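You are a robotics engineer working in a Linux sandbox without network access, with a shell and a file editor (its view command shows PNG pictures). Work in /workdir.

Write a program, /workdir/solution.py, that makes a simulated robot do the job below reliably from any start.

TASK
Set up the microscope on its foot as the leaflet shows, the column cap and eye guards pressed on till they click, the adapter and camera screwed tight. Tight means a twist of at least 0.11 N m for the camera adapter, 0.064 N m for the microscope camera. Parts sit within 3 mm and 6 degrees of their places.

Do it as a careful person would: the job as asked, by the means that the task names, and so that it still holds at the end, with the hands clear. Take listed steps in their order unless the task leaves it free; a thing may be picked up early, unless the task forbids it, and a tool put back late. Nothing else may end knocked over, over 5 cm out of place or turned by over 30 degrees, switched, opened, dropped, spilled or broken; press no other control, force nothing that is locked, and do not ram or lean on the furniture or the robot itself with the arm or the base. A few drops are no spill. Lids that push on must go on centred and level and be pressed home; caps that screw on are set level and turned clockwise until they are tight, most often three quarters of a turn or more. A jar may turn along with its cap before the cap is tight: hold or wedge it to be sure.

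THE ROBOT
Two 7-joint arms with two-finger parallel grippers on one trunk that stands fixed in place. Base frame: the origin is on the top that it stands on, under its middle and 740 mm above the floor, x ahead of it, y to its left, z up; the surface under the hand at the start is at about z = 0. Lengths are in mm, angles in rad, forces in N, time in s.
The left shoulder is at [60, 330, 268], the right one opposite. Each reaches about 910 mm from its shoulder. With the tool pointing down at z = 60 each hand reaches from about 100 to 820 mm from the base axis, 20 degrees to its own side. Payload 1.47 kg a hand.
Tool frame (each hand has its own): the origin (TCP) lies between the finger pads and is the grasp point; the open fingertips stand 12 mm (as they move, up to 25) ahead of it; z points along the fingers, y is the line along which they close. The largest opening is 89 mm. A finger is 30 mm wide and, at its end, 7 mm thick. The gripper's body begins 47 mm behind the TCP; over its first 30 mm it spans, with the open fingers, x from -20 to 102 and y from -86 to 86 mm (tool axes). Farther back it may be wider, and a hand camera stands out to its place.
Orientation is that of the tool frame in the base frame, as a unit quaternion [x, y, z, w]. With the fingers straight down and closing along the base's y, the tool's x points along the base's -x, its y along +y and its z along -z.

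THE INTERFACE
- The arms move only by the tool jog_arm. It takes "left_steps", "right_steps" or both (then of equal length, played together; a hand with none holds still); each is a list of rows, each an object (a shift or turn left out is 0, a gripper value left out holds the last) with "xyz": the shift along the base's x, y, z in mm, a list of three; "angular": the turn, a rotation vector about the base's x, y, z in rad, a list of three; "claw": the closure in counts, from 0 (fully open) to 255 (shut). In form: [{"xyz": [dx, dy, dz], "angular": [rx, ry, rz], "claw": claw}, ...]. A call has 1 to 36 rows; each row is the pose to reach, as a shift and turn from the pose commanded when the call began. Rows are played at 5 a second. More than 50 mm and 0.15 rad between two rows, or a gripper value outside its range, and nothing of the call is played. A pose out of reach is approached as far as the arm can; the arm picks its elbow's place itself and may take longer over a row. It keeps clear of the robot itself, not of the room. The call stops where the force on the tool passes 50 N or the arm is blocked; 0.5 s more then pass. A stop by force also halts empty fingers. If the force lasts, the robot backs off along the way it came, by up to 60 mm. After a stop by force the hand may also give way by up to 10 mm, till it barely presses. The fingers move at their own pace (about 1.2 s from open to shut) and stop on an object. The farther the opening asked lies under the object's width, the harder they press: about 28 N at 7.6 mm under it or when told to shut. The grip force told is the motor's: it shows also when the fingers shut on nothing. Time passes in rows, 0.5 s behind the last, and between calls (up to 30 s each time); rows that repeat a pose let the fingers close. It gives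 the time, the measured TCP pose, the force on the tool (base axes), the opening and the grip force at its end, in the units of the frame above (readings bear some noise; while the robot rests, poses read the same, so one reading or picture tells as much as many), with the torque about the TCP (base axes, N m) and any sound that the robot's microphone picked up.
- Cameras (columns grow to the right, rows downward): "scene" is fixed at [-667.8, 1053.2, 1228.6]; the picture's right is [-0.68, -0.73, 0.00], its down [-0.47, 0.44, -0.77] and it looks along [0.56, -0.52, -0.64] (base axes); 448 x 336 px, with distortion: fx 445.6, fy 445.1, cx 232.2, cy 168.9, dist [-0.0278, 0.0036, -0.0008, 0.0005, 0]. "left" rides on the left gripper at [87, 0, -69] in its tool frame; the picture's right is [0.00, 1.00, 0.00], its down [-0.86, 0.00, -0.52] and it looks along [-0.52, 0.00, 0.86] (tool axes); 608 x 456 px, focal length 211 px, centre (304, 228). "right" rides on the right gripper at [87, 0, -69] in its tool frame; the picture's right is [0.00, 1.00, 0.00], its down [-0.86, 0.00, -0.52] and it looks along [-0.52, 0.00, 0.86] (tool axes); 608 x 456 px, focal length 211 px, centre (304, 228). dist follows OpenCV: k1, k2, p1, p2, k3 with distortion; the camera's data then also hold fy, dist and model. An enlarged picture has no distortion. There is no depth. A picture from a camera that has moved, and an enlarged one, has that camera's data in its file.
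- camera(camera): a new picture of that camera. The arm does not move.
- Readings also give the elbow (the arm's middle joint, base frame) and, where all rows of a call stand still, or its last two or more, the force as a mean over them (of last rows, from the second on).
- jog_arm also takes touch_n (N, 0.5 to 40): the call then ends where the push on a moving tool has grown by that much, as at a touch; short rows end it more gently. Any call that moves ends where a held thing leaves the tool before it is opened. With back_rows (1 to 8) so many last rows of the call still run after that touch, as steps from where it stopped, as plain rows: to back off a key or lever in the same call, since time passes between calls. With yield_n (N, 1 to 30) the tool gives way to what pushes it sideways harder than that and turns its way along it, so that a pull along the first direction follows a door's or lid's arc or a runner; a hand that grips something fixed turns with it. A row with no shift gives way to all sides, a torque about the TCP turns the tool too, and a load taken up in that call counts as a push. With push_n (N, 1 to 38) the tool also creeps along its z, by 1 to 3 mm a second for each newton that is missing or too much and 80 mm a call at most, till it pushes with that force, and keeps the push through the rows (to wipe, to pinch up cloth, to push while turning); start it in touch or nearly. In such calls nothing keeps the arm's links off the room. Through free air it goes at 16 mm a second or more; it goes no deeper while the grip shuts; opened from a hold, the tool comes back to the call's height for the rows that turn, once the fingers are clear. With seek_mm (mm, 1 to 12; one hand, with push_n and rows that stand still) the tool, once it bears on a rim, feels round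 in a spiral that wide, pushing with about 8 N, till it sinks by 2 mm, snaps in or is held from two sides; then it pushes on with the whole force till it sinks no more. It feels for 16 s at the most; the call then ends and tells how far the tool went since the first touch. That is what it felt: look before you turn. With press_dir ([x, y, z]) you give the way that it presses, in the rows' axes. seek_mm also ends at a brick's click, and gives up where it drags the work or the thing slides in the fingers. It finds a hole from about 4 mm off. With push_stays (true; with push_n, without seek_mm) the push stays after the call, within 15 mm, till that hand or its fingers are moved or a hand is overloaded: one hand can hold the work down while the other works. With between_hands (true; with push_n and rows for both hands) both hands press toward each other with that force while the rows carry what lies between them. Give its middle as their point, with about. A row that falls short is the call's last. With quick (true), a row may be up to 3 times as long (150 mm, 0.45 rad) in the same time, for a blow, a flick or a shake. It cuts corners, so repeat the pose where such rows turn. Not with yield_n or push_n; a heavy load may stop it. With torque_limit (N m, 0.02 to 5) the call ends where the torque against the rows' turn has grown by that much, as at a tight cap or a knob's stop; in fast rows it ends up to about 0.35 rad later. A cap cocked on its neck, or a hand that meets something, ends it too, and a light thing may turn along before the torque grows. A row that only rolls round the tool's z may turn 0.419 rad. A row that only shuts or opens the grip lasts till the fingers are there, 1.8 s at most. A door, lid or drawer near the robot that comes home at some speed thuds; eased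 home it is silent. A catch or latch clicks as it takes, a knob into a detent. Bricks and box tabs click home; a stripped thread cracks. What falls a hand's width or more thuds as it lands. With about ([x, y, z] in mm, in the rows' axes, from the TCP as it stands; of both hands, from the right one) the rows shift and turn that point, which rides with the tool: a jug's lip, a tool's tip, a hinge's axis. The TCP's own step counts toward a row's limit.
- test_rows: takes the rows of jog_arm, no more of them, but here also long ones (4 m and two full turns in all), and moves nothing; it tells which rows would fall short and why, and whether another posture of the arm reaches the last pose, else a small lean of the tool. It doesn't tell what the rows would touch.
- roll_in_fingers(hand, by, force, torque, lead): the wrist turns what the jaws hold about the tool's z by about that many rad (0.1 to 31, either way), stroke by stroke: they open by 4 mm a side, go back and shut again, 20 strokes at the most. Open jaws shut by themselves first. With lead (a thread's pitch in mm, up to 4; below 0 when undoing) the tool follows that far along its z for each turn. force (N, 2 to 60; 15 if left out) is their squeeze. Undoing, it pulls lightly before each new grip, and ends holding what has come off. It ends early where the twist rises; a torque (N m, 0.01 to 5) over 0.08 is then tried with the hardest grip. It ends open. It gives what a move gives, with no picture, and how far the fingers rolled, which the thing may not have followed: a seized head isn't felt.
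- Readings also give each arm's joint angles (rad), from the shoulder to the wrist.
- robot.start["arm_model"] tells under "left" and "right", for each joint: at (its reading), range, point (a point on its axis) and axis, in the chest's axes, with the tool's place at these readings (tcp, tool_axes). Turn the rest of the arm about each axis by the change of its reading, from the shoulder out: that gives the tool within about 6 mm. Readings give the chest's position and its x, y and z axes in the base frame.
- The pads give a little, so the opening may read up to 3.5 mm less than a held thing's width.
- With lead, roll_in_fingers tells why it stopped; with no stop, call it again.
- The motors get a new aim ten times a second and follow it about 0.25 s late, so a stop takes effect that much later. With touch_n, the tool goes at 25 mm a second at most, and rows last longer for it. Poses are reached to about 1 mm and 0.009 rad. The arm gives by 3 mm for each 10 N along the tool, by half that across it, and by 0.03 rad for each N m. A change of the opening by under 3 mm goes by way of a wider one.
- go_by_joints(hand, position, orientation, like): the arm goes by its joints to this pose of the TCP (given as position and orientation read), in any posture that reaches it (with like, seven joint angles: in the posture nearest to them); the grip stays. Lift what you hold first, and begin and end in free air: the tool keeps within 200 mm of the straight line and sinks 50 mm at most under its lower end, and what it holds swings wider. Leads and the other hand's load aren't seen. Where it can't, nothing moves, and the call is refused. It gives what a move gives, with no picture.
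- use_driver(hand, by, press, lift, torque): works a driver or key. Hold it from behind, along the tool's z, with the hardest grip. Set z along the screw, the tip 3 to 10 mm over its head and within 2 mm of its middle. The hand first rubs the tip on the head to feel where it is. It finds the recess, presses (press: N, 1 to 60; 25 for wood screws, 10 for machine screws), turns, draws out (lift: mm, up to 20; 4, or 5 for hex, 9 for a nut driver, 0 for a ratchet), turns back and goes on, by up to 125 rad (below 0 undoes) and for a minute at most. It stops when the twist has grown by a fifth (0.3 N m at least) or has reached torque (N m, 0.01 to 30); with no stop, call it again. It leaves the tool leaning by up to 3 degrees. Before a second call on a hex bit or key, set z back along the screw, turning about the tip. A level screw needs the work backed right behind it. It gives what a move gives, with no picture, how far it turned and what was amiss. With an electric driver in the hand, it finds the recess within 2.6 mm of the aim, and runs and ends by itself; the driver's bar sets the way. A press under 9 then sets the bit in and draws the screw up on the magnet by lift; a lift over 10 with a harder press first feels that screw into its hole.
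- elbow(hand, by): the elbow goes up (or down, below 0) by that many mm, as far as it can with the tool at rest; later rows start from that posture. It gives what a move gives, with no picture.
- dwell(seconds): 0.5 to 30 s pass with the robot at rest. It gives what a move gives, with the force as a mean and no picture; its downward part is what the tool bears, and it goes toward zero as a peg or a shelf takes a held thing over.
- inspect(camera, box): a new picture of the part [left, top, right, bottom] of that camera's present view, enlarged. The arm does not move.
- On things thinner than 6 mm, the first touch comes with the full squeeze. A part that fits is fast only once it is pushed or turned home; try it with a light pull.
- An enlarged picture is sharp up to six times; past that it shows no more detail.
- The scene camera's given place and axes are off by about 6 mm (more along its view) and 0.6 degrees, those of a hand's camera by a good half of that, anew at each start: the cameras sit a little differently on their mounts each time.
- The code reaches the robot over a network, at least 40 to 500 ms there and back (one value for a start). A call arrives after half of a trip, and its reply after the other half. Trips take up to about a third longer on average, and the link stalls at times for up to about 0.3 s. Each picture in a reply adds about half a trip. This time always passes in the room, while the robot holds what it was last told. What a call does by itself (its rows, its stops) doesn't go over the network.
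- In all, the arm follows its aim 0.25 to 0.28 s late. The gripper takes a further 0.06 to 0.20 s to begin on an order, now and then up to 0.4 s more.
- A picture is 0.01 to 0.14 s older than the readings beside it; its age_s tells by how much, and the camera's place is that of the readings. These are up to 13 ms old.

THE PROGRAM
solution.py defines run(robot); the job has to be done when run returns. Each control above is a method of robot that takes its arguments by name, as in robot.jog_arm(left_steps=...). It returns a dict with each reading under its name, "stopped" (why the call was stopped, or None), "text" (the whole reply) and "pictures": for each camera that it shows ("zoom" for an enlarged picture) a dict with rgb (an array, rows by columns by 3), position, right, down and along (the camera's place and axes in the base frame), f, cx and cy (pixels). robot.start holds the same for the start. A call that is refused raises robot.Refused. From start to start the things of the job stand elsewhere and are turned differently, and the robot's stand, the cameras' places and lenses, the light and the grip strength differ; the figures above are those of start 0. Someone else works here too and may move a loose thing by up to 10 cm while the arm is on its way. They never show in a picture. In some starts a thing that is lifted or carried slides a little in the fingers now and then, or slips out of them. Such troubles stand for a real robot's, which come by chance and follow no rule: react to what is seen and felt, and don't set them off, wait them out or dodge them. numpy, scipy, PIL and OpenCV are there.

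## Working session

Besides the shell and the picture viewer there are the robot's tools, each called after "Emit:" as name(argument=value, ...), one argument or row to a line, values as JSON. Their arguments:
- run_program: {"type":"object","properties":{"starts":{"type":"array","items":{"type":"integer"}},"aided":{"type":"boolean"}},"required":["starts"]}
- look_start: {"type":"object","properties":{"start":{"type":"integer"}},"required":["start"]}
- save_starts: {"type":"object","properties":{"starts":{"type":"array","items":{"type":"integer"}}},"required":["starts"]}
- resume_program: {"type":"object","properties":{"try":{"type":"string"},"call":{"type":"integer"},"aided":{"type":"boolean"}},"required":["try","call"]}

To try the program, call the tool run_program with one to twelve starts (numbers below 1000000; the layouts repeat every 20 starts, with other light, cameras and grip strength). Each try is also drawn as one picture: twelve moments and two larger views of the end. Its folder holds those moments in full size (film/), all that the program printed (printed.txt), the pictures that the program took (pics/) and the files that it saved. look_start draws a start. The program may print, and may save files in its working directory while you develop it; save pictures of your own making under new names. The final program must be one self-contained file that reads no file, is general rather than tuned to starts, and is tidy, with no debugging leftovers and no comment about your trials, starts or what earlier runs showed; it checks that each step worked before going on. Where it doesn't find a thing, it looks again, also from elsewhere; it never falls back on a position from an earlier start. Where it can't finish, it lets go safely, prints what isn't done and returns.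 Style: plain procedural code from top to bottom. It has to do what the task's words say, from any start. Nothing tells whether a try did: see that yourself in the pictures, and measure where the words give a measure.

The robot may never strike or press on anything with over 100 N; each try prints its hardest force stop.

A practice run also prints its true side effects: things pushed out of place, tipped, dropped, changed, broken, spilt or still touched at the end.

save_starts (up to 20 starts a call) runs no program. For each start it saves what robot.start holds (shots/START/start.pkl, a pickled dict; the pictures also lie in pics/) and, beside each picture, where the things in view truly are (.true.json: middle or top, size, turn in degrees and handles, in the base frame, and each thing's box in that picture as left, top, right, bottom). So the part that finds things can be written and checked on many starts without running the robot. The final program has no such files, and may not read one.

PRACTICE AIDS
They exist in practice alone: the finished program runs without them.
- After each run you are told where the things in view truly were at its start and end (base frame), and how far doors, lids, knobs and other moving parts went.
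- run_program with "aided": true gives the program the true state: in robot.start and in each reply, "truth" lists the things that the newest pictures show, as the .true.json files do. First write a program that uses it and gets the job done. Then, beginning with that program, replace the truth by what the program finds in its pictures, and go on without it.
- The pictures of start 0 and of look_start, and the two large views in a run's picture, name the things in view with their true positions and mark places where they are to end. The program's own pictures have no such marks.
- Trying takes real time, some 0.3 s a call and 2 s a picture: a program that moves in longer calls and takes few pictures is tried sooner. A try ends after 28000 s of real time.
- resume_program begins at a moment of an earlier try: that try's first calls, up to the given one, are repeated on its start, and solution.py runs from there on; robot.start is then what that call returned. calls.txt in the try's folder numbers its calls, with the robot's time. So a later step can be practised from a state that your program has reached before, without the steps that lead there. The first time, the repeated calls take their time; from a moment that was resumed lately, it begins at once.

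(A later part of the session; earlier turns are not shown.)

```bash
cd /workdir; cat src/30_vision.py
```

```text
# ------------------------------------------------------------------ pictures

HANDS = ('left', 'right')
SEEN = 0.55         # the share of a part's outline that has to be found in a picture
MOUNT = frame(87, 0, -69, yaw=90, roll=-31.16)
mounts = {}         # each hand camera's pose in its tool frame
table_tints = {}    # the table's tint in each hand camera
templates = {}      # colour samples of the parts, by kind, rest and direction of view

# Brightness, blueness and greenness, as logarithms relative to the table.
COLOURS = {'table': ((-0.25, 0.35), (-0.06, 0.05), (-0.04, 0.04)),
           'light': ((-0.2, 2), (0.09, 0.35), (-0.12, 0.02)),
           'grey': ((-0.75, 2), (-0.07, 0.35), (-0.12, 0.04)),
           'dull': ((-0.85, -0.15), (-0.07, 0.14), (-0.07, 0.04)),
           'black': ((-9, -0.52), (-0.4, 0.4), (-0.15, 0.15)),
           'blue': ((-9, 2), (0.38, 9), (-9, 0.04)),
           'green': ((-9, 0.2), (0.12, 9), (0.04, 9)),
           'yellow': ((-0.9, 2), (-9, -0.25), (0.06, 9))}
# The colour that each shade shows on top and on the side.
LOOKS = {'white': ('light', 'grey'), 'metal': ('light', 'grey'), 'steel': ('light', 'dull'), 'lens': ('blue', 'black')}
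SLABS = np.array([[np.cos(k * np.pi / 8), np.sin(k * np.pi / 8), 0] for k in range(8)] + [[0, 0, 1]])


def finger_tip(gap):
    """How far the fingertips stand ahead of the TCP."""
    return np.sqrt(54.7 ** 2 - (gap / 2 - 9.4) ** 2) - 30


@functools.cache
def arm_bases():
    """The arms' pedestals and the post between them."""
    pedestals = [disc('white', d, 0, z, at=frame(*shoulder(hand)[:2])) for hand in HANDS for d, z in ((126, 10), (95, 330))]
    return pedestals + [disc('black', 100, 0, 110, at=frame(-10)), rod('black', 60, (0, 0, 100), (-165, 0, 730))]


@functools.cache
def gripper_shape(gap):
    tip = finger_tip(gap)
    shape = [block('black', 48, 106, 8, -80, -42), block('black', 70, 106, 20, -260, -80),
             block('black', 26, 34, 1, -125, -80, at=frame(-47)), block('black', 38, 34, 1, -125, -62, at=frame(91))]
    for side in BOTH:
        shape += [block('black', 32, 11, 1, tip - 42, tip, at=frame(y=side * (gap / 2 + 5.5))),
                  block('black', 22, 15, 1, tip - 50, tip - 10, at=frame(y=side * (gap / 2 + 9))),
                  block('black', 24, 26, 1, 0, 52, at=frame(0, side * (gap / 2 + 4), tip - 44, roll=-side * 141))]
    return shape


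def view_of(hand, picture, position, gap):
    """A hand camera's picture with the tool's pose at that moment."""
    axes = np.column_stack([picture['right'], picture['down'], picture['along']])
    tool = frame(*position)
    tool[:3, :3] = Rotation.from_matrix(axes).as_matrix() @ MOUNT[:3, :3].T
    return {'hand': hand, 'tool': tool, 'gripper': gripper_shape(round(gap)), 'f': picture['f'],
            'centre': np.array([picture['cx'], picture['cy']]) - 0.5,
            'image': cv2.GaussianBlur(picture['rgb'].astype(np.float32), (0, 0), 0.7)}


def camera_pose(view):
    return view['tool'] @ mounts[view['hand']]


def project(view, points):
    """Pixels and depths of points in the base frame."""
    x, y, depth = np.moveaxis(carry(inv(camera_pose(view)), points), -1, 0)
    depth = np.maximum(depth, 1)
    return np.stack([x * view['f'] / depth + view['centre'][0], y * view['f'] / depth + view['centre'][1]], -1), depth


def rays(view, stride=1):
    """For each pixel, the point 1 mm ahead of the camera that it shows."""
    rows, columns = view['image'].shape[:2]
    pixels = np.stack(np.meshgrid(np.arange(0, columns, stride), np.arange(0, rows, stride)), -1)
    return carry(camera_pose(view), np.insert((pixels - view['centre']) / view['f'], 2, 1, -1))


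def span(start, along, w, d, r, z0, z1):
    """Where rays enter and leave a prism, as shares of their length; start and along are taken across the slabs."""
    half = np.append(np.abs(SLABS[:8, :2]) @ [w / 2 - r, d / 2 - r] + r, (z1 - z0) / 2)
    centre, reach = (SLABS[:, 2] * (z0 + z1) / 2 - start)[:, None] / along, half[:, None] / np.abs(along)
    return (centre - reach).max(0), (centre + reach).min(0)


def strikes(shape, eye, points, grow=0.):
    """For each block and each ray from the eye to a point, at what share of the ray they meet."""
    shares, sights = [], (points - eye).reshape(-1, 3).T
    for solid in shape:
        start, along = SLABS @ carry(solid['into'], eye), SLABS @ solid['into'][:3, :3] @ sights + 1e-9
        w, d, r, z0, z1 = solid['size']
        near, far = span(start, along, w + 2 * grow, d + 2 * grow, r, z0 - grow, z1 + grow)
        if solid['hole']:
            hw, hd, hr, _ = solid['hole']
            enters, leaves = span(start, along, hw - 2 * grow, hd - 2 * grow, hr - max(grow, 0), z0 - 9, z1 + 9)
            near = np.where(enters <= near, np.maximum(near, leaves), near)
        shares.append(np.where((near < far) & (near > 0), near, np.inf).reshape(points.shape[:-1]))
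    return np.array(shares)


def tints(view):
    red, green, blue = np.moveaxis(np.log(view['image'] + 4), 2, 0)
    return np.stack([red, blue - red, green - (red + blue) / 2], -1)


def learn_table_tint(hand, views):
    """Takes the commonest tint on the plane just before the robot as the table's."""
    samples = []
    for view in views:
        eye, ahead = camera_pose(view)[:3, 3], rays(view, 4)[:65]
        x = eye[0] + (ahead[..., 0] - eye[0]) * eye[2] / (eye[2] - ahead[..., 2])
        samples.append(tints(view)[::4, ::4][:65][(x > 50) & (x < 450)])
    samples = np.concatenate(samples)
    counts, edges = np.histogram(samples[:, 1], np.arange(-1, 1, 0.04))
    table_tints[hand] = np.median(samples[np.abs(samples[:, 1] - edges[counts.argmax()] - 0.02) < 0.05], 0)


def colours(view, *names):
    """How well each pixel fits one of these colours, from 0 to 1; 'open' is where the robot hides nothing."""
    if 'colours' not in view:
        tint = tints(view) - table_tints[view['hand']].astype(np.float32)
        plain = tint[::4, ::4][(np.abs(tint[::4, ::4]) < [0.5, 0.04, 0.03]).all(-1)]
        if len(plain) > 500:
            tint -= np.percentile(plain, [60, 50, 50], 0).diagonal()
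        fits = {'open': 1}
        for name, ranges in COLOURS.items():
            fits[name] = np.prod([np.clip(np.minimum(plane - low, high - plane) / soft + 0.5, 0, 1) for plane, (low, high), soft
                                  in zip(cv2.split(tint), ranges, (0.2, 0.04, 0.03))], 0)
        fits['grey'] *= 1 - 0.8 * fits['table']
        fits['dull'] *= 1 - 0.8 * fits['table']
        ahead, camera = rays(view, 4), camera_pose(view)
        shares = np.vstack([strikes(view['gripper'], mounts[view['hand']][:3, 3], carry(inv(view['tool']), ahead), 2),
                            strikes(arm_bases(), camera[:3, 3], ahead)])
        unhidden = cv2.resize(np.float32(np.isinf(shares).all(0)), tint.shape[1::-1])
        view['colours'] = {name: np.uint8(255 * unhidden * fit) for name, fit in fits.items()}
    return np.max([view['colours'][name] for name in names], 0) / np.float32(255)


def sample(plane, pixels, outside=0.):
    """A picture's values at pixels, which are given as rows by columns by 2."""
    pixels = pixels.astype(np.float32)
    return np.concatenate([cv2.remap(plane, pixels[k:k + 30000], None, cv2.INTER_LINEAR, borderValue=outside)
                           for k in range(0, len(pixels), 30000)])


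def pick(planes, which, pixels):
    """The values nearest to pixels in a stack of pictures that have a blank rim of one pixel."""
    u, v = np.clip(pixels[..., 0] + 1.5, 0, 609).astype(int), np.clip(pixels[..., 1] + 1.5, 0, 457).astype(int)
    return planes.ravel()[(which * 458 + v) * 610 + u]


# ------------------------------------------------------------------ finding parts by their colours

@functools.cache
def corners(kind):
    return np.concatenate([solid['hull'] for solid in SHAPES[kind]])


@functools.cache
def middle(kind):
    return (corners(kind).min(0) + corners(kind).max(0)) / 2


@functools.cache
def radius(kind):
    return norm(corners(kind) - middle(kind)).max()


@functools.cache
def rests(kind):
    """The poses in which a part can stand or lie on its side on a level surface, upright first."""
    sizes = np.array([solid['size'] for solid in SHAPES[kind]])
    points = corners(kind) - np.average([solid['hull'].mean(0) for solid in SHAPES[kind]], 0,
                                        sizes[:, 0] * sizes[:, 1] * (sizes[:, 4] - sizes[:, 3]))
    faces = ConvexHull(points).equations
    rocked = frame(roll=10) @ turned(np.eye(4), 120)
    poses = [np.eye(4)]
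    for *down, offset in faces[np.argsort(-faces[:, 3])]:
        pose = np.eye(4)
        pose[:3, :3] = Rotation.align_vectors([[0, 0, -1]], [down])[0].as_matrix()
        stable = (points @ (rocked @ pose)[:, 2, :3].T).min(0).max() < offset + 0.05
        new = all((turned(pose, SYMMETRY[kind])[:, 2] @ other[2]).max() < 0.95 for other in poses)
        if stable and new and pose[2, 2] > -0.5:
            poses.append(pose)
    return [shifted(pose, [0, 0, -carry(pose, corners(kind))[:, 2].min()]) for pose in poses]


def own_colours(kind):
    return {name for solid in SHAPES[kind] for name in LOOKS.get(solid['shade'], [solid['shade']])}


def template(kind, rest, bearing, slope):
    """Points on and just round a resting part as seen from one direction, with the colour due at each."""
    key = kind, rest.round(2).tobytes(), bearing, slope
    if key not in templates:
        shape, size = SHAPES[kind], radius(kind) + 6
        towards = inv(rest) @ frame(*carry(rest, middle(kind)), yaw=bearing, pitch=slope)
        eye = carry(towards, [0, 0, 350])
        chance = np.random.default_rng(0)
        ends = carry(towards, chance.uniform(-size, size, (1500, 3)) * [1, 1, 0])
        shares = strikes(shape, eye, ends)
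        grown = strikes(shape, eye, ends, 2.5 + size / 12).min(0)
        around_it = np.isfinite(grown) & np.isinf(strikes(shape, eye, ends, 1.5).min(0))
        hit = np.isfinite(shares.min(0))
        points = eye + (ends - eye) * np.where(hit, shares.min(0), np.minimum(grown, 2))[:, None]
        on_top = distance_to(shape, points + rest[2, :3]) - distance_to(shape, points) > 0.6
        looks = np.array([LOOKS.get(solid['shade'], (solid['shade'],) * 2) for solid in shape])
        due = np.array([[list(COLOURS).index(name) for name in look] for look in looks])[shares.argmin(0), 1 - on_top]
        weights = hit / np.sqrt(np.bincount(due[hit], minlength=len(COLOURS))[due] + 5)
        weights = 0.65 * weights / weights.sum() + 0.35 * around_it / around_it.sum()
        order = np.argsort(due * hit, kind='stable')
        picks = order[np.searchsorted(np.cumsum(weights[order]), (np.arange(128) * 0.618 + 0.004) % 1)]
        templates[key] = carry(rest, points[picks]), (due * hit)[picks]
    return templates[key]


def likeness_in(view, kind, rest, places, samples):
    """The summed colour fit and the number of visible samples, for a resting part at each place (x, y, yaw)."""
    if view.get('sought') != kind:
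        planes = [colours(view, name) for name in (*COLOURS, 'open')]
        planes[0] = np.maximum(planes[0], 0.75 * (planes[-1] - colours(view, *own_colours(kind))))
        view.update(sought=kind, planes=np.array([np.pad(np.uint8(255 * plane), 1) for plane in planes]))
    planes = view['planes']
    sight = camera_pose(view)[:3, 3] - np.insert(places[:, :2], 2, carry(rest, middle(kind))[2], 1)
    bearings = np.round((np.degrees(np.arctan2(sight[:, 1], sight[:, 0])) - places[:, 2]) / 20).astype(int) % 18
    slopes = np.round(np.degrees(np.arccos(unit(sight)[:, 2])) / 15).astype(int)
    bins, which = np.unique(slopes * 18 + bearings * (slopes > 0), return_inverse=True)
    found = [template(kind, rest, 20 * (k % 18), 15 * (k // 18)) for k in bins]
    points, due = (np.array([entry[k][:samples] for entry in found]).take(which, 0) for k in (0, 1))
    flat = (points[..., 0] + 1j * points[..., 1]) * np.exp(1j * np.radians(places[:, 2:]))
    pixels, _ = project(view, np.stack([flat.real + places[:, :1], flat.imag + places[:, 1:2], points[..., 2]], -1))
    return pick(planes, due, pixels).mean(1) / 255, pick(planes, len(COLOURS), pixels).mean(1) / 255


def sharpness(view, points):
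    """The pixels of points, and a view's weight for them: high when they are near, 0 when out of the picture."""
    pixels, depth = project(view, points)
    inside = (np.abs(pixels[..., 0] - 304) < 340) & (np.abs(pixels[..., 1] - 228) < 260)
    return pixels, inside * (depth < 700) * np.minimum(view['f'] / depth, 1) ** 2


def likeness(views, kind, rest, places, samples=128):
    """How well the colours fit a part that rests at each of these places (x, y, yaw), from 0 to 1."""
    total, weight = np.full(len(places), 0.005), np.full(len(places), 0.02)
    for view in views:
        _, share = sharpness(view, np.insert(places[:, :2], 2, carry(rest, middle(kind))[2], 1))
        seen = share > 0
        if seen.any():
            fit, visible = likeness_in(view, kind, rest, places[seen], samples)
            total[seen] += share[seen] * fit * visible
            weight[seen] += share[seen] * visible ** 2
    return total / weight


def coverage(views, names, points):
    """How far points show one of these colours, as a mean over the views that see them."""
    total, weight = 0, 0.02
    for view in views:
        pixels, share = sharpness(view, points)
        total = total + share * sample(colours(view, *names), pixels)
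        weight = weight + share * sample(colours(view, 'open'), pixels)
    return total / weight


def spot(views, kind, rest, region, known=()):
    """The likeliest poses of a resting part in a region (x0, x1, y0, y1) and beside known things, as (likeness, pose)."""
    size = radius(kind)
    pace = 1.5 + size / 14
    rest = shifted(rest, -carry(rest, middle(kind)) * [1, 1, 0])
    cells = np.stack(np.meshgrid(np.arange(*region[:2], pace), np.arange(*region[2:], pace)), -1)
    centres = np.insert(cells, 2, carry(rest, middle(kind))[2], -1)
    own = coverage(views, own_colours(kind), centres)
    bare = cv2.blur(coverage(views, ['table'], centres * [1, 1, 0]), (int(2.6 * size / pace) | 1,) * 2)
    on_foot = carry(rest, corners(kind))[:, 2].min() > 15
    centres = centres[(cv2.blur(own, (9, 9)) > 0.4) & (on_foot | (bare > 0.08))]
    for thing in known:
        centres = centres[distance_to(SHAPES[thing['kind']], carry(inv(thing['pose']), centres + [0, 0, 5])) > 4]
    yaws = np.arange(0, 360 / SYMMETRY[kind] if rest[2, 2] > 0.99 else 360, 15)
    places = np.column_stack([np.repeat(centres[:, :2], len(yaws), 0), np.tile(yaws, len(centres))])
    for samples, keep in ((10, 5000), (40, 600), (128, 600)):
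        scores = [likeness(views, kind, rest, part, samples) for part in np.array_split(places, len(places) * samples // 60000 + 1)]
        places = places[np.argsort(-np.concatenate(scores))[:keep]]
    steps = np.array(list(itertools.product((0, -1, 1), repeat=3))) * [pace, pace, 12 * (len(yaws) > 1)]
    spots = []
    while len(places) and len(spots) < 8:
        best = places[0]
        places = places[norm(places[:, :2] - best[:2]) > 0.6 * size]
        for share in (0.6, 0.4, 0.2):
            scores = likeness(views, kind, rest, best + share * steps)
            best = best + share * steps[scores.argmax()]
        spots.append((scores.max(), frame(best[0], best[1], 0, best[2]) @ rest))
    return sorted(spots, key=lambda entry: -entry[0])


# ------------------------------------------------------------------ measuring parts by their edges

def visible_edges(view, kind, pose, others):
    """Points and tangents, in the part's frame, of the outlines and creases that a view should show."""
    shape = SHAPES[kind]
    eye = carry(inv(pose), camera_pose(view)[:3, 3])
    points, tangents, owners, rims = [], [], [], []
    for k, solid in enumerate(shape):
        one, other = solid['facets']
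        front = [((eye - solid['points']) * facet).sum(1) > 0 for facet in (one, other)]
        keep = (front[0] != front[1]) | front[0] & ((one * other).sum(1) < 0.85)
        points.append(solid['points'][keep])
        tangents.append(solid['tangents'][keep])
        owners.append(np.where(solid['in hole'][keep], -1, k))
        rims.append((front[0] != front[1])[keep])
    points, tangents, owners, rims = map(np.concatenate, (points, tangents, owners, rims))
    hidden = ((strikes(shape, eye, points, -0.2) < 0.999) & (np.arange(len(shape))[:, None] != owners)).any(0)
    blockers = [(SHAPES[name], place, -0.3) for name, place in others] + [(view['gripper'], view['tool'], 0.5)]
    for blocker, place, grow in blockers:
        into = inv(place) @ pose
        hidden |= (strikes(blocker, carry(into, eye), carry(into, points), grow) < 0.999).any(0)
    hidden |= (np.abs(project(view, carry(pose, points))[0] - [304, 228]) > [298, 222]).any(1)
    return points[~hidden], tangents[~hidden], rims[~hidden]


def edges_in_picture(view, pose, points, tangents):
    """Pixels, depths and normals of a part's edge points."""
    pixels, depth = project(view, carry(pose, points))
    return pixels, depth, unit(project(view, carry(pose, points + 0.1 * tangents))[0] - pixels)[:, ::-1] * [-1, 1]


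def nearest_edges(view, pixels, normals, reach):
    """How far along its normal the picture's edge lies from each pixel, and how distinct it is."""
    steps = np.arange(-int(reach) - 3, int(reach) + 4)
    tangents = normals[:, ::-1] * [-1, 1]
    profile = sum(sample(view['image'], (pixels + side * tangents)[:, None] + normals[:, None] * steps[:, None])
                  for side in (-1.5, 0, 1.5)) / 3
    slope = norm(profile[:, 2:] - profile[:, :-2])
    contrast = (slope / (profile[:, 1:-1].mean(2) + 40))[:, 1:-1]
    peaks = (slope[:, 1:-1] >= slope[:, :-2]) & (slope[:, 1:-1] > slope[:, 2:]) & (contrast > 0.035)
    merit = peaks * np.sqrt(contrast) * np.exp(-1.2 * (steps[2:-2] / reach) ** 2)
    row, k = np.arange(len(pixels)), merit.argmax(1)
    before, at, after = slope[row, k], slope[row, k + 1], slope[row, k + 2]
    offsets = steps[2:-2][k] + np.clip((before - after) / np.minimum(2 * (before - 2 * at + after), -1e-6), -1, 1)
    return offsets, (merit[row, k] > 0) * np.minimum(contrast[row, k] / 0.25, 1)


def fit_edges(views, kind, pose, axes, spread, reach, others=(), calibrate=False):
    """Moves a part's pose till its edges lie on those in the views; gives it and the share of outline found.

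    spread is how far the part may be off along and about the given axes, in mm and degrees.
    With calibrate, the places of the cameras on their mounts are fitted too.
    """
    mount_spread = np.array([3, 3, 3, 0.5, 0.5, 0.5]) * (1 if calibrate else 1e-6)
    spread = np.concatenate([spread, mount_spread, mount_spread]) * np.tile(np.repeat([1, np.pi / 180], 3), 3)
    state, start = np.zeros(18), pose
    if calibrate:
        state[6:] = np.ravel([step_to(MOUNT, mounts[hand]) for hand in HANDS])
    views = [view for view in views if norm(project(view, carry(pose, middle(kind)))[0] - [304, 228]) < 700]
    for count, step_reach in enumerate(np.append(np.geomspace(reach, 0.8, 7), [0.7, 0.6])):
        normal, pull, found = np.diag(spread ** -2.), -state / spread ** 2, []
        if count % 3 == 0:
            edges = [visible_edges(view, kind, pose, others) for view in views]
        for view, (points, tangents, rims) in zip(views, edges):
            if len(points) < 8:
                continue
            pixels, depth, normals = edges_in_picture(view, pose, points, tangents)
            points, camera = carry(pose, points), camera_pose(view)
            scale = view['f'] / np.median(depth)
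            offsets, weights = nearest_edges(view, pixels, normals, max(step_reach * scale, 1.5))
            found.append(((weights > 0.2) * np.exp(-(offsets / (0.9 + 0.3 * scale)) ** 2))[rims])
            weights = 0.3 * weights / (1 + (offsets / max(0.4 * step_reach * scale, 0.6)) ** 2) / (0.3 + 0.15 * scale) ** 2
            local = carry(inv(camera), points)
            rate = np.column_stack([normals, -(normals * local[:, :2]).sum(1) / depth]) * view['f'] / depth[:, None]
            along_axes = rate @ camera[:3, :3].T @ axes[:3, :3]
            jacobian = np.zeros((len(points), 18))
            jacobian[:, :6] = np.hstack([along_axes, np.cross(carry(inv(axes), points) - state[:3], along_axes)])
            first = 6 + 6 * HANDS.index(view['hand'])
            jacobian[:, first:first + 6] = -np.hstack([rate, np.cross(local, rate)])
            normal += jacobian.T @ (jacobian * weights[:, None])
            pull += jacobian.T @ (weights * offsets)
        state += spread * np.linalg.solve(normal * np.outer(spread, spread), pull * spread)
        pose = axes @ nudge(state[:6]) @ inv(axes) @ start
        if calibrate:
            mounts.update({hand: MOUNT @ nudge(state[6 + 6 * k:]) for k, hand in enumerate(HANDS)})
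    found = np.concatenate(found + [np.zeros(3)])
    return pose, found.mean()


def fit_resting(views, kind, pose, reach, others=(), calibrate=False):
    """Fits a part that can only have slid or turned on the table."""
    axes = frame(*carry(pose, middle(kind)))
    return fit_edges(views, kind, pose, axes, [10, 10, 0.02, 0.01, 0.01, 10], reach, others, calibrate)


def edge_strengths(view):
    """For each of eight directions, how distinct an edge runs across it at each pixel."""
    if 'edges' not in view:
        image = view['image']
        down, right = np.gradient(image, axis=(0, 1)) / (image.mean(2, keepdims=True) + 40)
        across = np.array([norm(right * x + down * y) for x, y, _ in np.float32(SLABS[:8])])
        view['edges'] = np.clip((across - np.roll(across, 4, 0)) / 0.06, 0, 1)
    return view['edges']


def hunt_edges(view, kind, pose, axes, spread, others=()):
    """Like fit_edges, for a part that may be off by more than its edges lie apart: tries many poses first."""
    points, tangents, rims = visible_edges(view, kind, pose, others)
    if len(points) < 8:
        return pose, 0.
    chance, weights = np.random.default_rng(0), 1. + 2 * rims
    picks = chance.choice(len(points), 150, p=weights / weights.sum())
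    _, depth, normals = edges_in_picture(view, pose, points[picks], tangents[picks])
    directions = np.round(np.arctan2(normals[:, 1], normals[:, 0]) * 8 / np.pi).astype(int) % 8
    points = carry(inv(axes) @ pose, points[picks])
    limits = np.multiply(spread, np.repeat([1, np.pi / 180], 3))
    steps = chance.normal(size=(6000, 6)) * limits
    for slack in (1.2, 0.7, 0.4):
        size = int(slack * view['f'] / np.median(depth)) * 2 + 1
        planes = np.array([np.pad(cv2.blur(cv2.dilate(plane, np.ones((size, size))), (size, size)), 1)
                           for plane in edge_strengths(view)])
        scores = []
        for some in np.array_split(steps, 12):
            tried = points @ Rotation.from_rotvec(some[:, 3:]).as_matrix().swapaxes(1, 2) + some[:, None, :3]
            scores.append(pick(planes, directions, project(view, carry(axes, tried))[0]).mean(1))
        best = steps[np.argsort(0.004 * norm(steps / limits) ** 2 - np.concatenate(scores))[:100]]
        jitter = np.minimum(limits / 3, slack * np.repeat([1, 1 / radius(kind)], 3))
        steps = np.vstack([best, best.repeat(30, 0) + chance.normal(size=(3000, 6)) * jitter])
    starts = [np.zeros(6)]
    for step in best:
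        if len(starts) < 5 and norm((step - starts) / jitter).min() > 4:
            starts.append(step)
    fits = [fit_edges([view], kind, axes @ nudge(step) @ inv(axes) @ pose, axes, np.divide(spread, 2), 1.5, others)
            for step in starts]
    return fits[np.argmax([fit[1] - 0.004 * norm(step / limits) ** 2 for fit, step in zip(fits, starts)])]
```

```bash
cd /workdir; cat src/40_arms.py src/50_room.py src/60_plan.py
```

```text
# ------------------------------------------------------------------ arms

SIDE = {'left': 1, 'right': -1}
readings = {}       # the newest value of each reading


def measured(hand):
    T = np.eye(4)
    T[:3, :3] = Rotation.from_quat(readings[hand + '_orientation']).as_matrix()
    T[:3, 3] = readings[hand + '_position']
    return T


def other_hand(hand):
    return HANDS[1 - HANDS.index(hand)]


def shoulder(hand):
    return np.add(readings['arm_model'][hand]['point'][0], readings['chest position'])


def hanging(x, y, z, yaw):
    """The tool pointing down, with its camera looking toward yaw."""
    return frame(x, y, z, yaw, 180)


def parking(hand):
    return hanging(240, SIDE[hand] * 620, 340, -SIDE[hand] * 90)


def parked(hand):
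    return apart(measured(hand), parking(hand))[0] < 20


def posture(hand, T):
    """For a pose or a stack of poses: the joint angles with the elbow up (not a number if out of reach),
    and points along the underside of the forearm."""
    x, z = T[..., :3, 0], T[..., :3, 2]
    flange = T[..., :3, 3] - 247 * z - shoulder(hand)
    upper, lower, up = 293 + 52.5j, 342.5 - 77.5j, np.array([0, 0, 1.])
    forearm = unit(flange * [1, 1, 0])
    for _ in range(6):
        offset = unit(forearm - z * (forearm * z).sum(-1)[..., None])
        wrist = flange - 76 * offset
        outward = unit(wrist * [1, 1, 0])
        target = wrist[..., 2] + 1j * norm(wrist[..., :2])
        cosine = (abs(target) ** 2 - abs(upper) ** 2 - abs(lower) ** 2) / (2 * abs(upper * lower))
        elbow = np.arccos(np.clip(cosine, -1, 1)) + np.angle(upper / lower)
        lean = np.angle(target / (upper + lower * np.exp(1j * elbow)))
        forearm = outward * np.sin(lean + elbow)[..., None] + up * np.cos(lean + elbow)[..., None]
    hinge, level = np.cross(offset, z), np.cross(up, outward)

    def angle(a, b, axis):
        return SIDE[hand] * np.arctan2((np.cross(a, b) * axis).sum(-1), (a * b).sum(-1))

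    joints = [angle([1, 0, 0], outward, -up), lean, 0 * lean, elbow, angle(level, hinge, -forearm),
              np.arccos((forearm * z).sum(-1)), angle(offset, x, -z)]
    underside = [shoulder(hand) + wrist - back * forearm + aside * level - [0, 0, 55 - abs(aside) / 2]
                 for back in range(-30, 240, 30) for aside in (-50, -25, 0, 25, 50)]
    return np.where(abs(cosine)[..., None] < 1, np.stack(joints, -1), np.nan), np.stack(underside, -2)


def strain(hand, T):
    """How awkward a pose is for an arm: near 0 when easy, infinite when out of reach."""
    joints = posture(hand, T)[0]
    slack = np.minimum(joints - [-2.2, -1.9, -3, 0.55, -2.7, 0.1, -2.9], [2.2, 1.95, 3, 3.26, 2.7, 3, 2.9] - joints)
    return np.where((slack > 0).all(-1), (np.maximum(0, 1 - slack / 0.6) ** 2).sum(-1), np.inf)


def line(A, B, pace=40., turn=7.):
    """Poses from A (left out) to B, one a row, at most so many mm and degrees apart."""
    distance, angle = apart(A, B)
    count = int(max(distance / pace, angle / turn)) + 1
    return [A @ nudge(step_to(A, B) * (k + 1) / count) for k in range(count)]


def arc(hand, A, B):
    """Poses from A to B round the shoulder, turning the way that the last joint allows."""
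    centre = shoulder(hand)
    (ax, ay, az), (bx, by, bz) = A[:3, 3] - centre, B[:3, 3] - centre
    start, swing = np.arctan2(ay, ax), np.arctan2(by, bx) - np.arctan2(ay, ax)
    roll = np.nan_to_num(posture(hand, B)[0][6] - readings[hand + '_joint angles'][6])
    yaw = np.degrees(swing + SIDE[hand] * roll)
    rest = turn_of(inv(A) @ frame(yaw=-yaw) @ B)
    ra, rb = np.hypot(ax, ay), np.hypot(bx, by)
    length = norm([swing * max(ra, rb), rb - ra, bz - az])
    count = int(max(length / 40, (abs(yaw) + np.degrees(norm(rest))) / 7)) + 1
    poses = []
    for s in np.linspace(0, 1, count + 1)[1:]:
        T = frame(yaw=yaw * s) @ A @ nudge(np.append([0, 0, 0], rest * s))
        radius, bearing = ra + (rb - ra) * s, start + swing * s
        T[:3, 3] = centre + [radius * np.cos(bearing), radius * np.sin(bearing), az + (bz - az) * s]
        poses.append(T)
    return poses


def rows_for(hand, poses, gap=None):
    start = measured(hand)
    claw = {} if gap is None else {'claw': int(np.clip(round(255 * (1 - gap / 89)), 0, 255))}
    return {hand + '_steps': [{'xyz': (T - start)[:3, 3].tolist(), 'angular': turn_of(T @ inv(start)).tolist(), **claw}
                              for T in poses]}


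def play(robot, hand, poses, gap=None, **options):
    """Plays poses as rows, with the fingers gap apart. True if the hand got to the last one without a stop."""
    while poses:
        poses = line(measured(hand), poses[0], 48, 8.4)[:-1] + poses
        chunk, poses = poses[:20], poses[20:]
        readings.update(robot.jog_arm(**rows_for(hand, chunk, gap), **options))
        distance, angle = apart(chunk[-1], measured(hand))
        if readings['stopped'] or distance > 8 or angle > 3:
            return False
    return True


def settle(robot, hand, goal, within=0.8):
    """Corrects a hand's pose till it reads within so many mm of a nearby goal."""
    for _ in range(3):
        distance, angle = apart(measured(hand), goal)
        if distance < within and angle < within:
            break
        play(robot, hand, line(measured(hand), goal))

# ------------------------------------------------------------------ what is where

COUNTS = {'lamp': 2, 'eyepiece': 2, 'guard': 2}
STAND = 12          # the height of the block on which the board comes
GRID = np.stack(np.meshgrid(np.arange(-250, 900, 10.), np.arange(-1000, 1000, 10.), indexing='ij'), -1)
things = []         # each part found, with its kind and pose; a fitted one also has the part that it is on
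built = []          # the foot and the parts fitted so far, in their order
room = {}           # the table's extent, and the heights of whatever else stands on it


def find_table(views):
    """Measures how far the bare table reaches; the wall rises at its far edge."""
    xs, ys = np.arange(-200, 900, 5), np.arange(-1000, 1000, 5)
    bare = coverage(views, ['table'], np.stack(np.meshgrid(xs, ys, [0]), -1)[:, :, 0]) > 0.6
    bare = cv2.morphologyEx(np.uint8(bare), cv2.MORPH_OPEN, np.ones((5, 5)))
    xs, ys = xs[bare.sum(0) > 25], ys[bare.sum(1) > 15]
    room['table'] = np.array([xs.min(), xs.max(), ys.min(), ys.max()])


def centre_of(thing):
    return carry(thing['pose'], middle(thing['kind']))


def skin(shape):
    """Sparse points along the edges of a shape."""
    return np.concatenate([solid['points'][::7] for solid in shape])


def overlaps(thing, other):
    shape = SHAPES[thing['kind']]
    points = carry(thing['pose'], np.vstack([skin(shape)] + [solid['hull'].mean(0) for solid in shape]))
    return distance_to(SHAPES[other['kind']], carry(inv(other['pose']), points)).min() < -4


def loose(kind=None):
    return [thing for thing in things if 'on' not in thing and kind in (None, thing['kind'])]


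def wanted(kind):
    return COUNTS.get(kind, 1) - sum(thing['kind'] == kind for thing in things)


def take_stock(views, least, yaws):
    """Adds the missing parts of whose outline the views show so much; where two claim one spot, the better fit wins."""
    claims = []
    for kind in filter(wanted, SHAPES):
        for score, pose in spot(views, kind, frame(z=STAND * (kind == 'board')), room['table'], things):
            if score > 0.55:
                fits = [fit_resting(views, kind, pose @ frame(yaw=yaw), 4) for yaw in yaws]
                pose, support = max(fits, key=lambda fit: fit[1])
                claims.append((score + support, support, {'kind': kind, 'pose': pose}))
    for merit, support, thing in sorted(claims, key=lambda claim: -claim[0]):
        if support > least and wanted(thing['kind']) and not any(overlaps(thing, other) for other in things):
            things.append(thing)


def map_clutter(views):
    """Heights of all that is not a known part: space where no view sees the table behind it."""
    levels = np.arange(10, 300, 14.)
    free, foreign = np.zeros((2, len(levels), *GRID.shape[:2]), np.uint8)
    for view in views:
        table, eye, ahead = colours(view, 'table'), camera_pose(view)[:3, 3], rays(view, 4)
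        x, y, _ = np.moveaxis(eye + (ahead - eye) * eye[2] / np.maximum(eye[2] - ahead[..., 2:], 1e-3), 2, 0)
        over_table = cv2.resize(np.float32((x > room['table'][0]) & (y > room['table'][2])), table.shape[::-1])
        strange = (colours(view, 'open') - table) * over_table
        for thing in things:
            for solid in SHAPES[thing['kind']]:
                pixels, depth = project(view, carry(thing['pose'], solid['hull']))
                if depth.min() > 20:
                    cv2.fillConvexPoly(strange, cv2.convexHull(np.int32(pixels)), 0)
        table, strange = cv2.erode(table, np.ones((3, 3))), cv2.erode(strange, np.ones((5, 5)))
        for k, level in enumerate(levels):
            pixels, _ = project(view, np.insert(GRID, 2, level, -1))
            free[k] += sample(table, pixels) > 0.5
            foreign[k] += sample(strange, pixels) > 0.7
    solid = np.logical_and.accumulate(free == 0) & (foreign >= 2)
    room['clutter'] = (solid * (levels + 7)[:, None, None]).max(0)


def cell_of(points):
    cells = np.clip(np.round((points[..., :2] - GRID[0, 0]) / 10), 0, np.array(GRID.shape[:2]) - 1).astype(int)
    return cells[..., 0], cells[..., 1]


def skyline(obstacles):
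    """Heights of the given things and the arms' bases, widened by a margin."""
    heights = np.zeros(GRID.shape[:2], np.float32)
    hulls = [carry(thing['pose'], solid['hull']) for thing in obstacles for solid in SHAPES[thing['kind']]]
    for hull in sorted(hulls + [solid['hull'] for solid in arm_bases()], key=lambda hull: hull[:, 2].max()):
        cv2.fillConvexPoly(heights, cv2.convexHull(np.int32(np.column_stack(cell_of(hull)[::-1]))), hull[:, 2].max())
    return cv2.dilate(heights, np.ones((3, 3)))


@functools.cache
def robot_beside(hand):
    """What a hand has to keep clear of on the robot; the parked left arm's shoulder juts out toward the work."""
    return arm_bases() + [disc('white', 200 if hand == 'left' else 310, 190, 560, at=frame(*shoulder(other_hand(hand))[:2]))]


def clearance(shape, pose, way, obstacles):
    """The least distance from a shape to the given things and the wall, while it shifts by way."""
    shifts = np.linspace(0, 1, 4)[:, None, None] * way
    points = (carry(pose, skin(shape)) + shifts).reshape(-1, 3)
    least = room['table'][1] - points[:, 0].max()
    for thing in obstacles:
        near = points[norm(points - centre_of(thing)) < radius(thing['kind']) + 25]
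        if len(near):
            other = SHAPES[thing['kind']]
            least = min(least, distance_to(other, carry(inv(thing['pose']), near)).min(),
                        distance_to(shape, carry(inv(pose), carry(thing['pose'], skin(other)) - shifts)).min())
    return least


def clutter_cost(points):
    """Grows with how deep points lie in the clutter."""
    depth = room['clutter'][cell_of(points)] - points[..., 2]
    return float(np.sqrt(np.clip(depth, 0, 60).mean(-1)).max())


# ------------------------------------------------------------------ choosing grips and ways

# Where a part can be gripped: the yaw of the line of closing, the width there, the point between
# the pads, and the lowest level on the part that the fingers may reach down to.
GRIPS = {'clamp': [(90, 54, (0, 0, 8), 4.5), (0, 80, (0, 0, 8), 4.5)],
         'board': [(90, 30, (0, 0, 1.5), -0.7), (0, 52, (0, 0, 1.5), -0.7)],
         'lamp': [(90, 31.4, (2, 0, 17), 9), (0, 25.4, (0, 0, 15), 9)],
         'column': [(90, 26, (0, 0, 166), 145), (0, 36, (0, 0, 166), 145), (90, 26, (0, 0, 98), 70), (0, 36, (0, 0, 98), 70)],
         'sleeve': [(0, 46.8, (0, 0, 30), 25), (90, 36.8, (0, 0, 30), 25)],
         'bracket': [(90, 40.4, (0, 0, 56), 46.5), (0, 50.8, (0, 0, 56), 40)],
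         'cap': [(0, 30, (0, 0, 8), 3)],
         'zoom': [(0, 54, (0, 0, 72), 58), (90, 56, (0, 0, 74), 62)],
         'head': [(0, 54, (0, 19, 34), 20)],
         'eyepiece': [(0, 30, (0, 0, 33), 23)],
         'guard': [(0, 35, (0, 0, 8), 3)],
         'adapter': [(0, 32, (0, 0, 21), 12)],
         'camera': [(0, 46, (0, 0, 27), 16)]}
SPARE = 14          # how much wider than a part the fingers open
HOVER = 12          # how far before its seat's mouth a held part is looked at
failures = []       # hands and tool poses with which something went wrong


@functools.cache
def fits_round(kind, width, tool):
    """True if the open gripper clears the part that it is to hold; tool is its pose as bytes."""
    points = carry(inv(np.frombuffer(tool).reshape(4, 4)), skin(SHAPES[kind]))
    return distance_to(gripper_shape(round(width + 6)), points).min() > 1.5


def grips_of(thing, step=None):
    """The ways to hold a part for a step, or else to stand it on the table; each has the tool's pose in the part's frame."""
    kind, grips = thing['kind'], []
    up = max(turned(thing['pose'], SYMMETRY[kind])[:, 2, :3], key=lambda up: up[1])
    lying = up[2] < 0.8
    steepest = (0 if 'click' in step or 'torque' in step else 30) if step else 75 if lying else 45
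    for rank, (yaw, width, point, lowest) in enumerate(GRIPS[kind]):
        floors = [(UP, lowest if step or lowest > 30 else min(lowest, 1.5))] + [(up, (corners(kind) @ up).min() + 2)] * int(lying)
        for flip, tilt in itertools.product((90, 270)[:1 + (lying or SYMMETRY[kind] % 2)], range(-steepest, steepest + 1, 15)):
            centred, options = frame(*point, yaw + flip, 180 + tilt), []
            if max(normal @ centred[:3, 2] for normal, _ in floors) > -0.2 or lying and abs(up @ centred[:3, 1]) > 0.65:
                continue
            for aside in (0, 4, -4, 8, -8):
                tips = carry(centred, [[aside + 16 * i, (width / 2 + 15) * j, 0] for i in BOTH for j in BOTH])
                room_left = min(((tips @ normal).min() - floor) / -(normal @ centred[:3, 2]) for normal, floor in floors)
                options += [(abs(aside) / 2 - bite, aside, bite) for bite in np.arange(min(room_left, 20), 0, -3)]
            for _, aside, bite in sorted(options):
                tool = centred @ frame(aside, 0, bite - finger_tip(width))
                if fits_round(kind, width, tool.tobytes()):
                    cost = rank * 0.2 + (max(0, 8 - bite) / 8 + abs(point[2] - middle(kind)[2]) / 25 if lying
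                                         else abs(tilt) / (12 if step else 25))
                    grips.append({'tool': tool, 'width': width, 'cost': cost})
                    break
    return sorted(grips, key=lambda grip: grip['cost'])


def best_stance(hand, tools, gap, back, obstacles, limit=np.inf):
    """Of a stack of poses that a hand comes in to from back (a shift): the least cost, and which pose has it."""
    shape, heights, best = gripper_shape(round(gap)), skyline(obstacles), (limit, None)
    costs = np.maximum(strain(hand, tools), strain(hand, shifted(tools, back)))
    for failed_hand, failed in failures:
        near = (norm((tools - failed)[:, :3, 3]) < 35) * (failed_hand == hand)
        costs += near * (0.7 + 2.5 * (norm((tools - failed)[:, :3, 0]) < 0.5))
    for k in np.argsort(costs):
        if costs[k] >= best[0]:
            break
        points, forearm = carry(tools[k], skin(shape)), posture(hand, tools[k])[1]
        cost = costs[k] + clutter_cost(np.array([points, points + back / 2])) + clutter_cost(forearm)
        cost += max(0, (heights[cell_of(forearm)] - forearm[:, 2]).max() + 10) / 5
        if cost < best[0] and points[:, 2].min() > 0:
            least = clearance(shape, tools[k], back, obstacles)
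            from_robot = distance_to(robot_beside(hand), np.vstack([points, points + back, points + 2 * back, forearm])).min()
            cost += 3 * max(0, 1 - least / 8) ** 2 + max(0, 1 - from_robot / 25) ** 2 * 4
            if cost < best[0] and least > 0.2:
                best = cost, k
    return best


def way_out(thing):
    """The shift from a grip to where the fingers stand clear of the part."""
    return thing.get('way', UP * (45 if centre_of(thing)[2] > 80 else 75))


def plan_carry(thing, grips, ends, way_in, limit, obstacles):
    """The easiest hand and grip to take a part and bring it to one of a stack of poses, from way_in away."""
    kind, others = thing['kind'], [other for other in obstacles if other is not thing]
    starts, best = turned(thing['pose'], SYMMETRY[kind]), {'cost': limit}
    for grip, hand in itertools.product(grips, HANDS):
        gap = min(89, grip['width'] + SPARE)
        base = grip['cost'] + norm(centre_of(thing) - shoulder(hand)) / 5000 + 0.15 * parked(hand)
        taking, start = best_stance(hand, starts @ grip['tool'], gap, way_out(thing), others, best['cost'] - base)
        if start is not None:
            giving, end = best_stance(hand, ends @ grip['tool'], gap, way_in, others, best['cost'] - base - taking)
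            if end is not None:
                best = dict(grip, cost=base + taking + giving, thing=thing, hand=hand, start=starts[start], end=ends[end],
                            way_in=way_in)
    return best


def seat_of(step):
    return built[step['on']]['pose'] @ step['seat']


def plan_fitting(thing, step, limit):
    """The easiest way to bring a part straight to its seat."""
    short, kind = step.get('short', 0), thing['kind']
    goal = seat_of(step) @ frame(z=short)
    way_in = goal[:3, 2] * (step['depth'] + HOVER - short)
    plan = plan_carry(thing, grips_of(thing, step), turned(goal, SYMMETRY[kind]), way_in, limit, things)
    if 'hand' in plan:
        turn = inv(goal) @ plan['end']
        plan.update(start=plan['start'] @ inv(turn), tool=turn @ plan['tool'], end=goal)
    return plan


def free_spots(thing):
    """A few places on the table with room round them, where both hands reach well."""
    x0, x1, y0, y1 = room['table']
    taken = (skyline(things) > 0) | (room['clutter'] > 0) | ((GRID < [x0, y0]) | (GRID > [x1, y1])).any(-1)
    space = 10 * cv2.distanceTransform(np.uint8(~taken), cv2.DIST_L2, 5) - radius(thing['kind'])
    costs = np.maximum(0, 90 - space) / 25 + np.maximum(0, 170 - norm(GRID - centre_of(built[0])[:2])) / 50
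    costs += sum(np.maximum(0, np.abs(norm(GRID - shoulder(hand)[:2]) - 460) - 170) / 100 for hand in HANDS)
    costs += norm(GRID - centre_of(thing)[:2]) / 2000 + np.where(space < 15, np.inf, 0)
    spots = []
    while len(spots) < 4 and costs.min() < np.inf:
        spots.append(GRID.reshape(-1, 2)[costs.argmin()])
        costs[norm(GRID - spots[-1]) < 130] = np.inf
    return spots


def upright_at(kind, place):
    """Poses in which a part stands with its middle over a place on the table."""
    return turned(frame(*place), 24) @ frame(*-middle(kind)[:2])


def plan_relay(thing, step, limit):
    """The easiest way to stand a part on a free spot, from where it can be fitted if a step is given."""
    grips, best = grips_of(thing), {'cost': limit}
    for place in free_spots(thing):
        plan = plan_carry(thing, grips, upright_at(thing['kind'], place), 40 * UP, best['cost'] - 1.5, things)
        if 'hand' in plan:
            start, thing['pose'], way = thing['pose'], plan['end'], thing.pop('way', None)
            cost = 1.5 + plan['cost'] + (plan_fitting(thing, step, best['cost'])['cost'] if step else 0)
            thing.update({'pose': start} if way is None else {'pose': start, 'way': way})
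            if cost < best['cost']:
                best = dict(plan, cost=cost, relay=True)
    return best


def plan_clearing(thing, limit):
    """The easiest way to move aside a loose part that keeps the hand from this one."""
    best, grips = {'cost': limit}, grips_of(thing)
    for other in loose():
        if other is not thing and norm(centre_of(other) - centre_of(thing)) < 200:
            rest = [one for one in things if one is not other]
            taking = plan_carry(thing, grips, turned(thing['pose'], SYMMETRY[thing['kind']]), way_out(thing), best['cost'], rest)
            plan = plan_relay(other, None, best['cost'] - taking['cost'] - 4)
            if 'hand' in plan:
                best = dict(plan, cost=plan['cost'] + taking['cost'] + 4)
    return best


def plan_step(step):
    """The easiest next carry toward a step: straight to the seat, by way of a free spot, or of a part in the way."""
    best = {'cost': 16}
    for thing in loose(step['kind']):
        best = min(best, plan_fitting(thing, step, best['cost']), key=lambda plan: plan['cost'])
    for thing in loose(step['kind']):
        if best['cost'] > 2:
            best = min(best, plan_relay(thing, step, best['cost']), key=lambda plan: plan['cost'])
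        if best['cost'] > 7:
            best = min(best, plan_clearing(thing, best['cost']), key=lambda plan: plan['cost'])
    return best


def raised(hand, T, height):
    """A pose lifted to a height, and drawn toward the shoulder as far as the arm needs."""
    T = shifted(T, [0, 0, max(0, height - T[2, 3])])
    inward = unit((shoulder(hand) - T[:3, 3]) * [1, 1, 0])
    for _ in range(8):
        if posture(hand, T)[0][3] > 0.75:
            break
        T = shifted(T, 20 * inward)
    return T


def route(hand, goal, load=None):
    """Poses that take a hand up, over all in the way and down to the goal; load is the part that it holds."""
    start = measured(hand)
    points = skin(gripper_shape(round(readings[hand + '_finger_gap'])))
    if load:
        points = np.vstack([points, carry(load['held'], skin(SHAPES[load['kind']]))])
    heights = skyline([thing for thing in things if thing is not load])
    lowest = max(start[2, 3], goal[2, 3])
    best = np.inf, None
    for height, (pull_a, pull_b) in itertools.product(np.arange(lowest, max(lowest + 1, 480), 35), ((0, 0), (1, 0), (0, 1))):
        cost = (height - lowest) / 300 + 0.3 * (pull_a + pull_b)
        if cost >= best[0]:
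            continue
        up, over = raised(hand, start, height), raised(hand, goal, height)
        a, b = (shifted(T, [-pull * max(0, T[0, 3] - 350) / 2, 0, 0]) for T, pull in ((up, pull_a), (over, pull_b)))
        across = line(up, a) + arc(hand, a, b) + line(b, over)
        swept = np.hstack([[carry(T, points) for T in across], posture(hand, np.array(across))[1]])
        overlap = heights[cell_of(swept)] + 20 - swept[..., 2]
        cost += max(0, overlap.max()) / 4 + max(0, swept[..., 0].max() - room['table'][1]) / 4
        cost += 2 * clutter_cost(swept - [0, 0, 20]) + 0.5 * np.mean([clutter_cost(one - [0, 0, 20]) for one in swept])
        if cost < best[0]:
            best = cost, line(start, up) + across + line(over, goal)
    return best[1]
```

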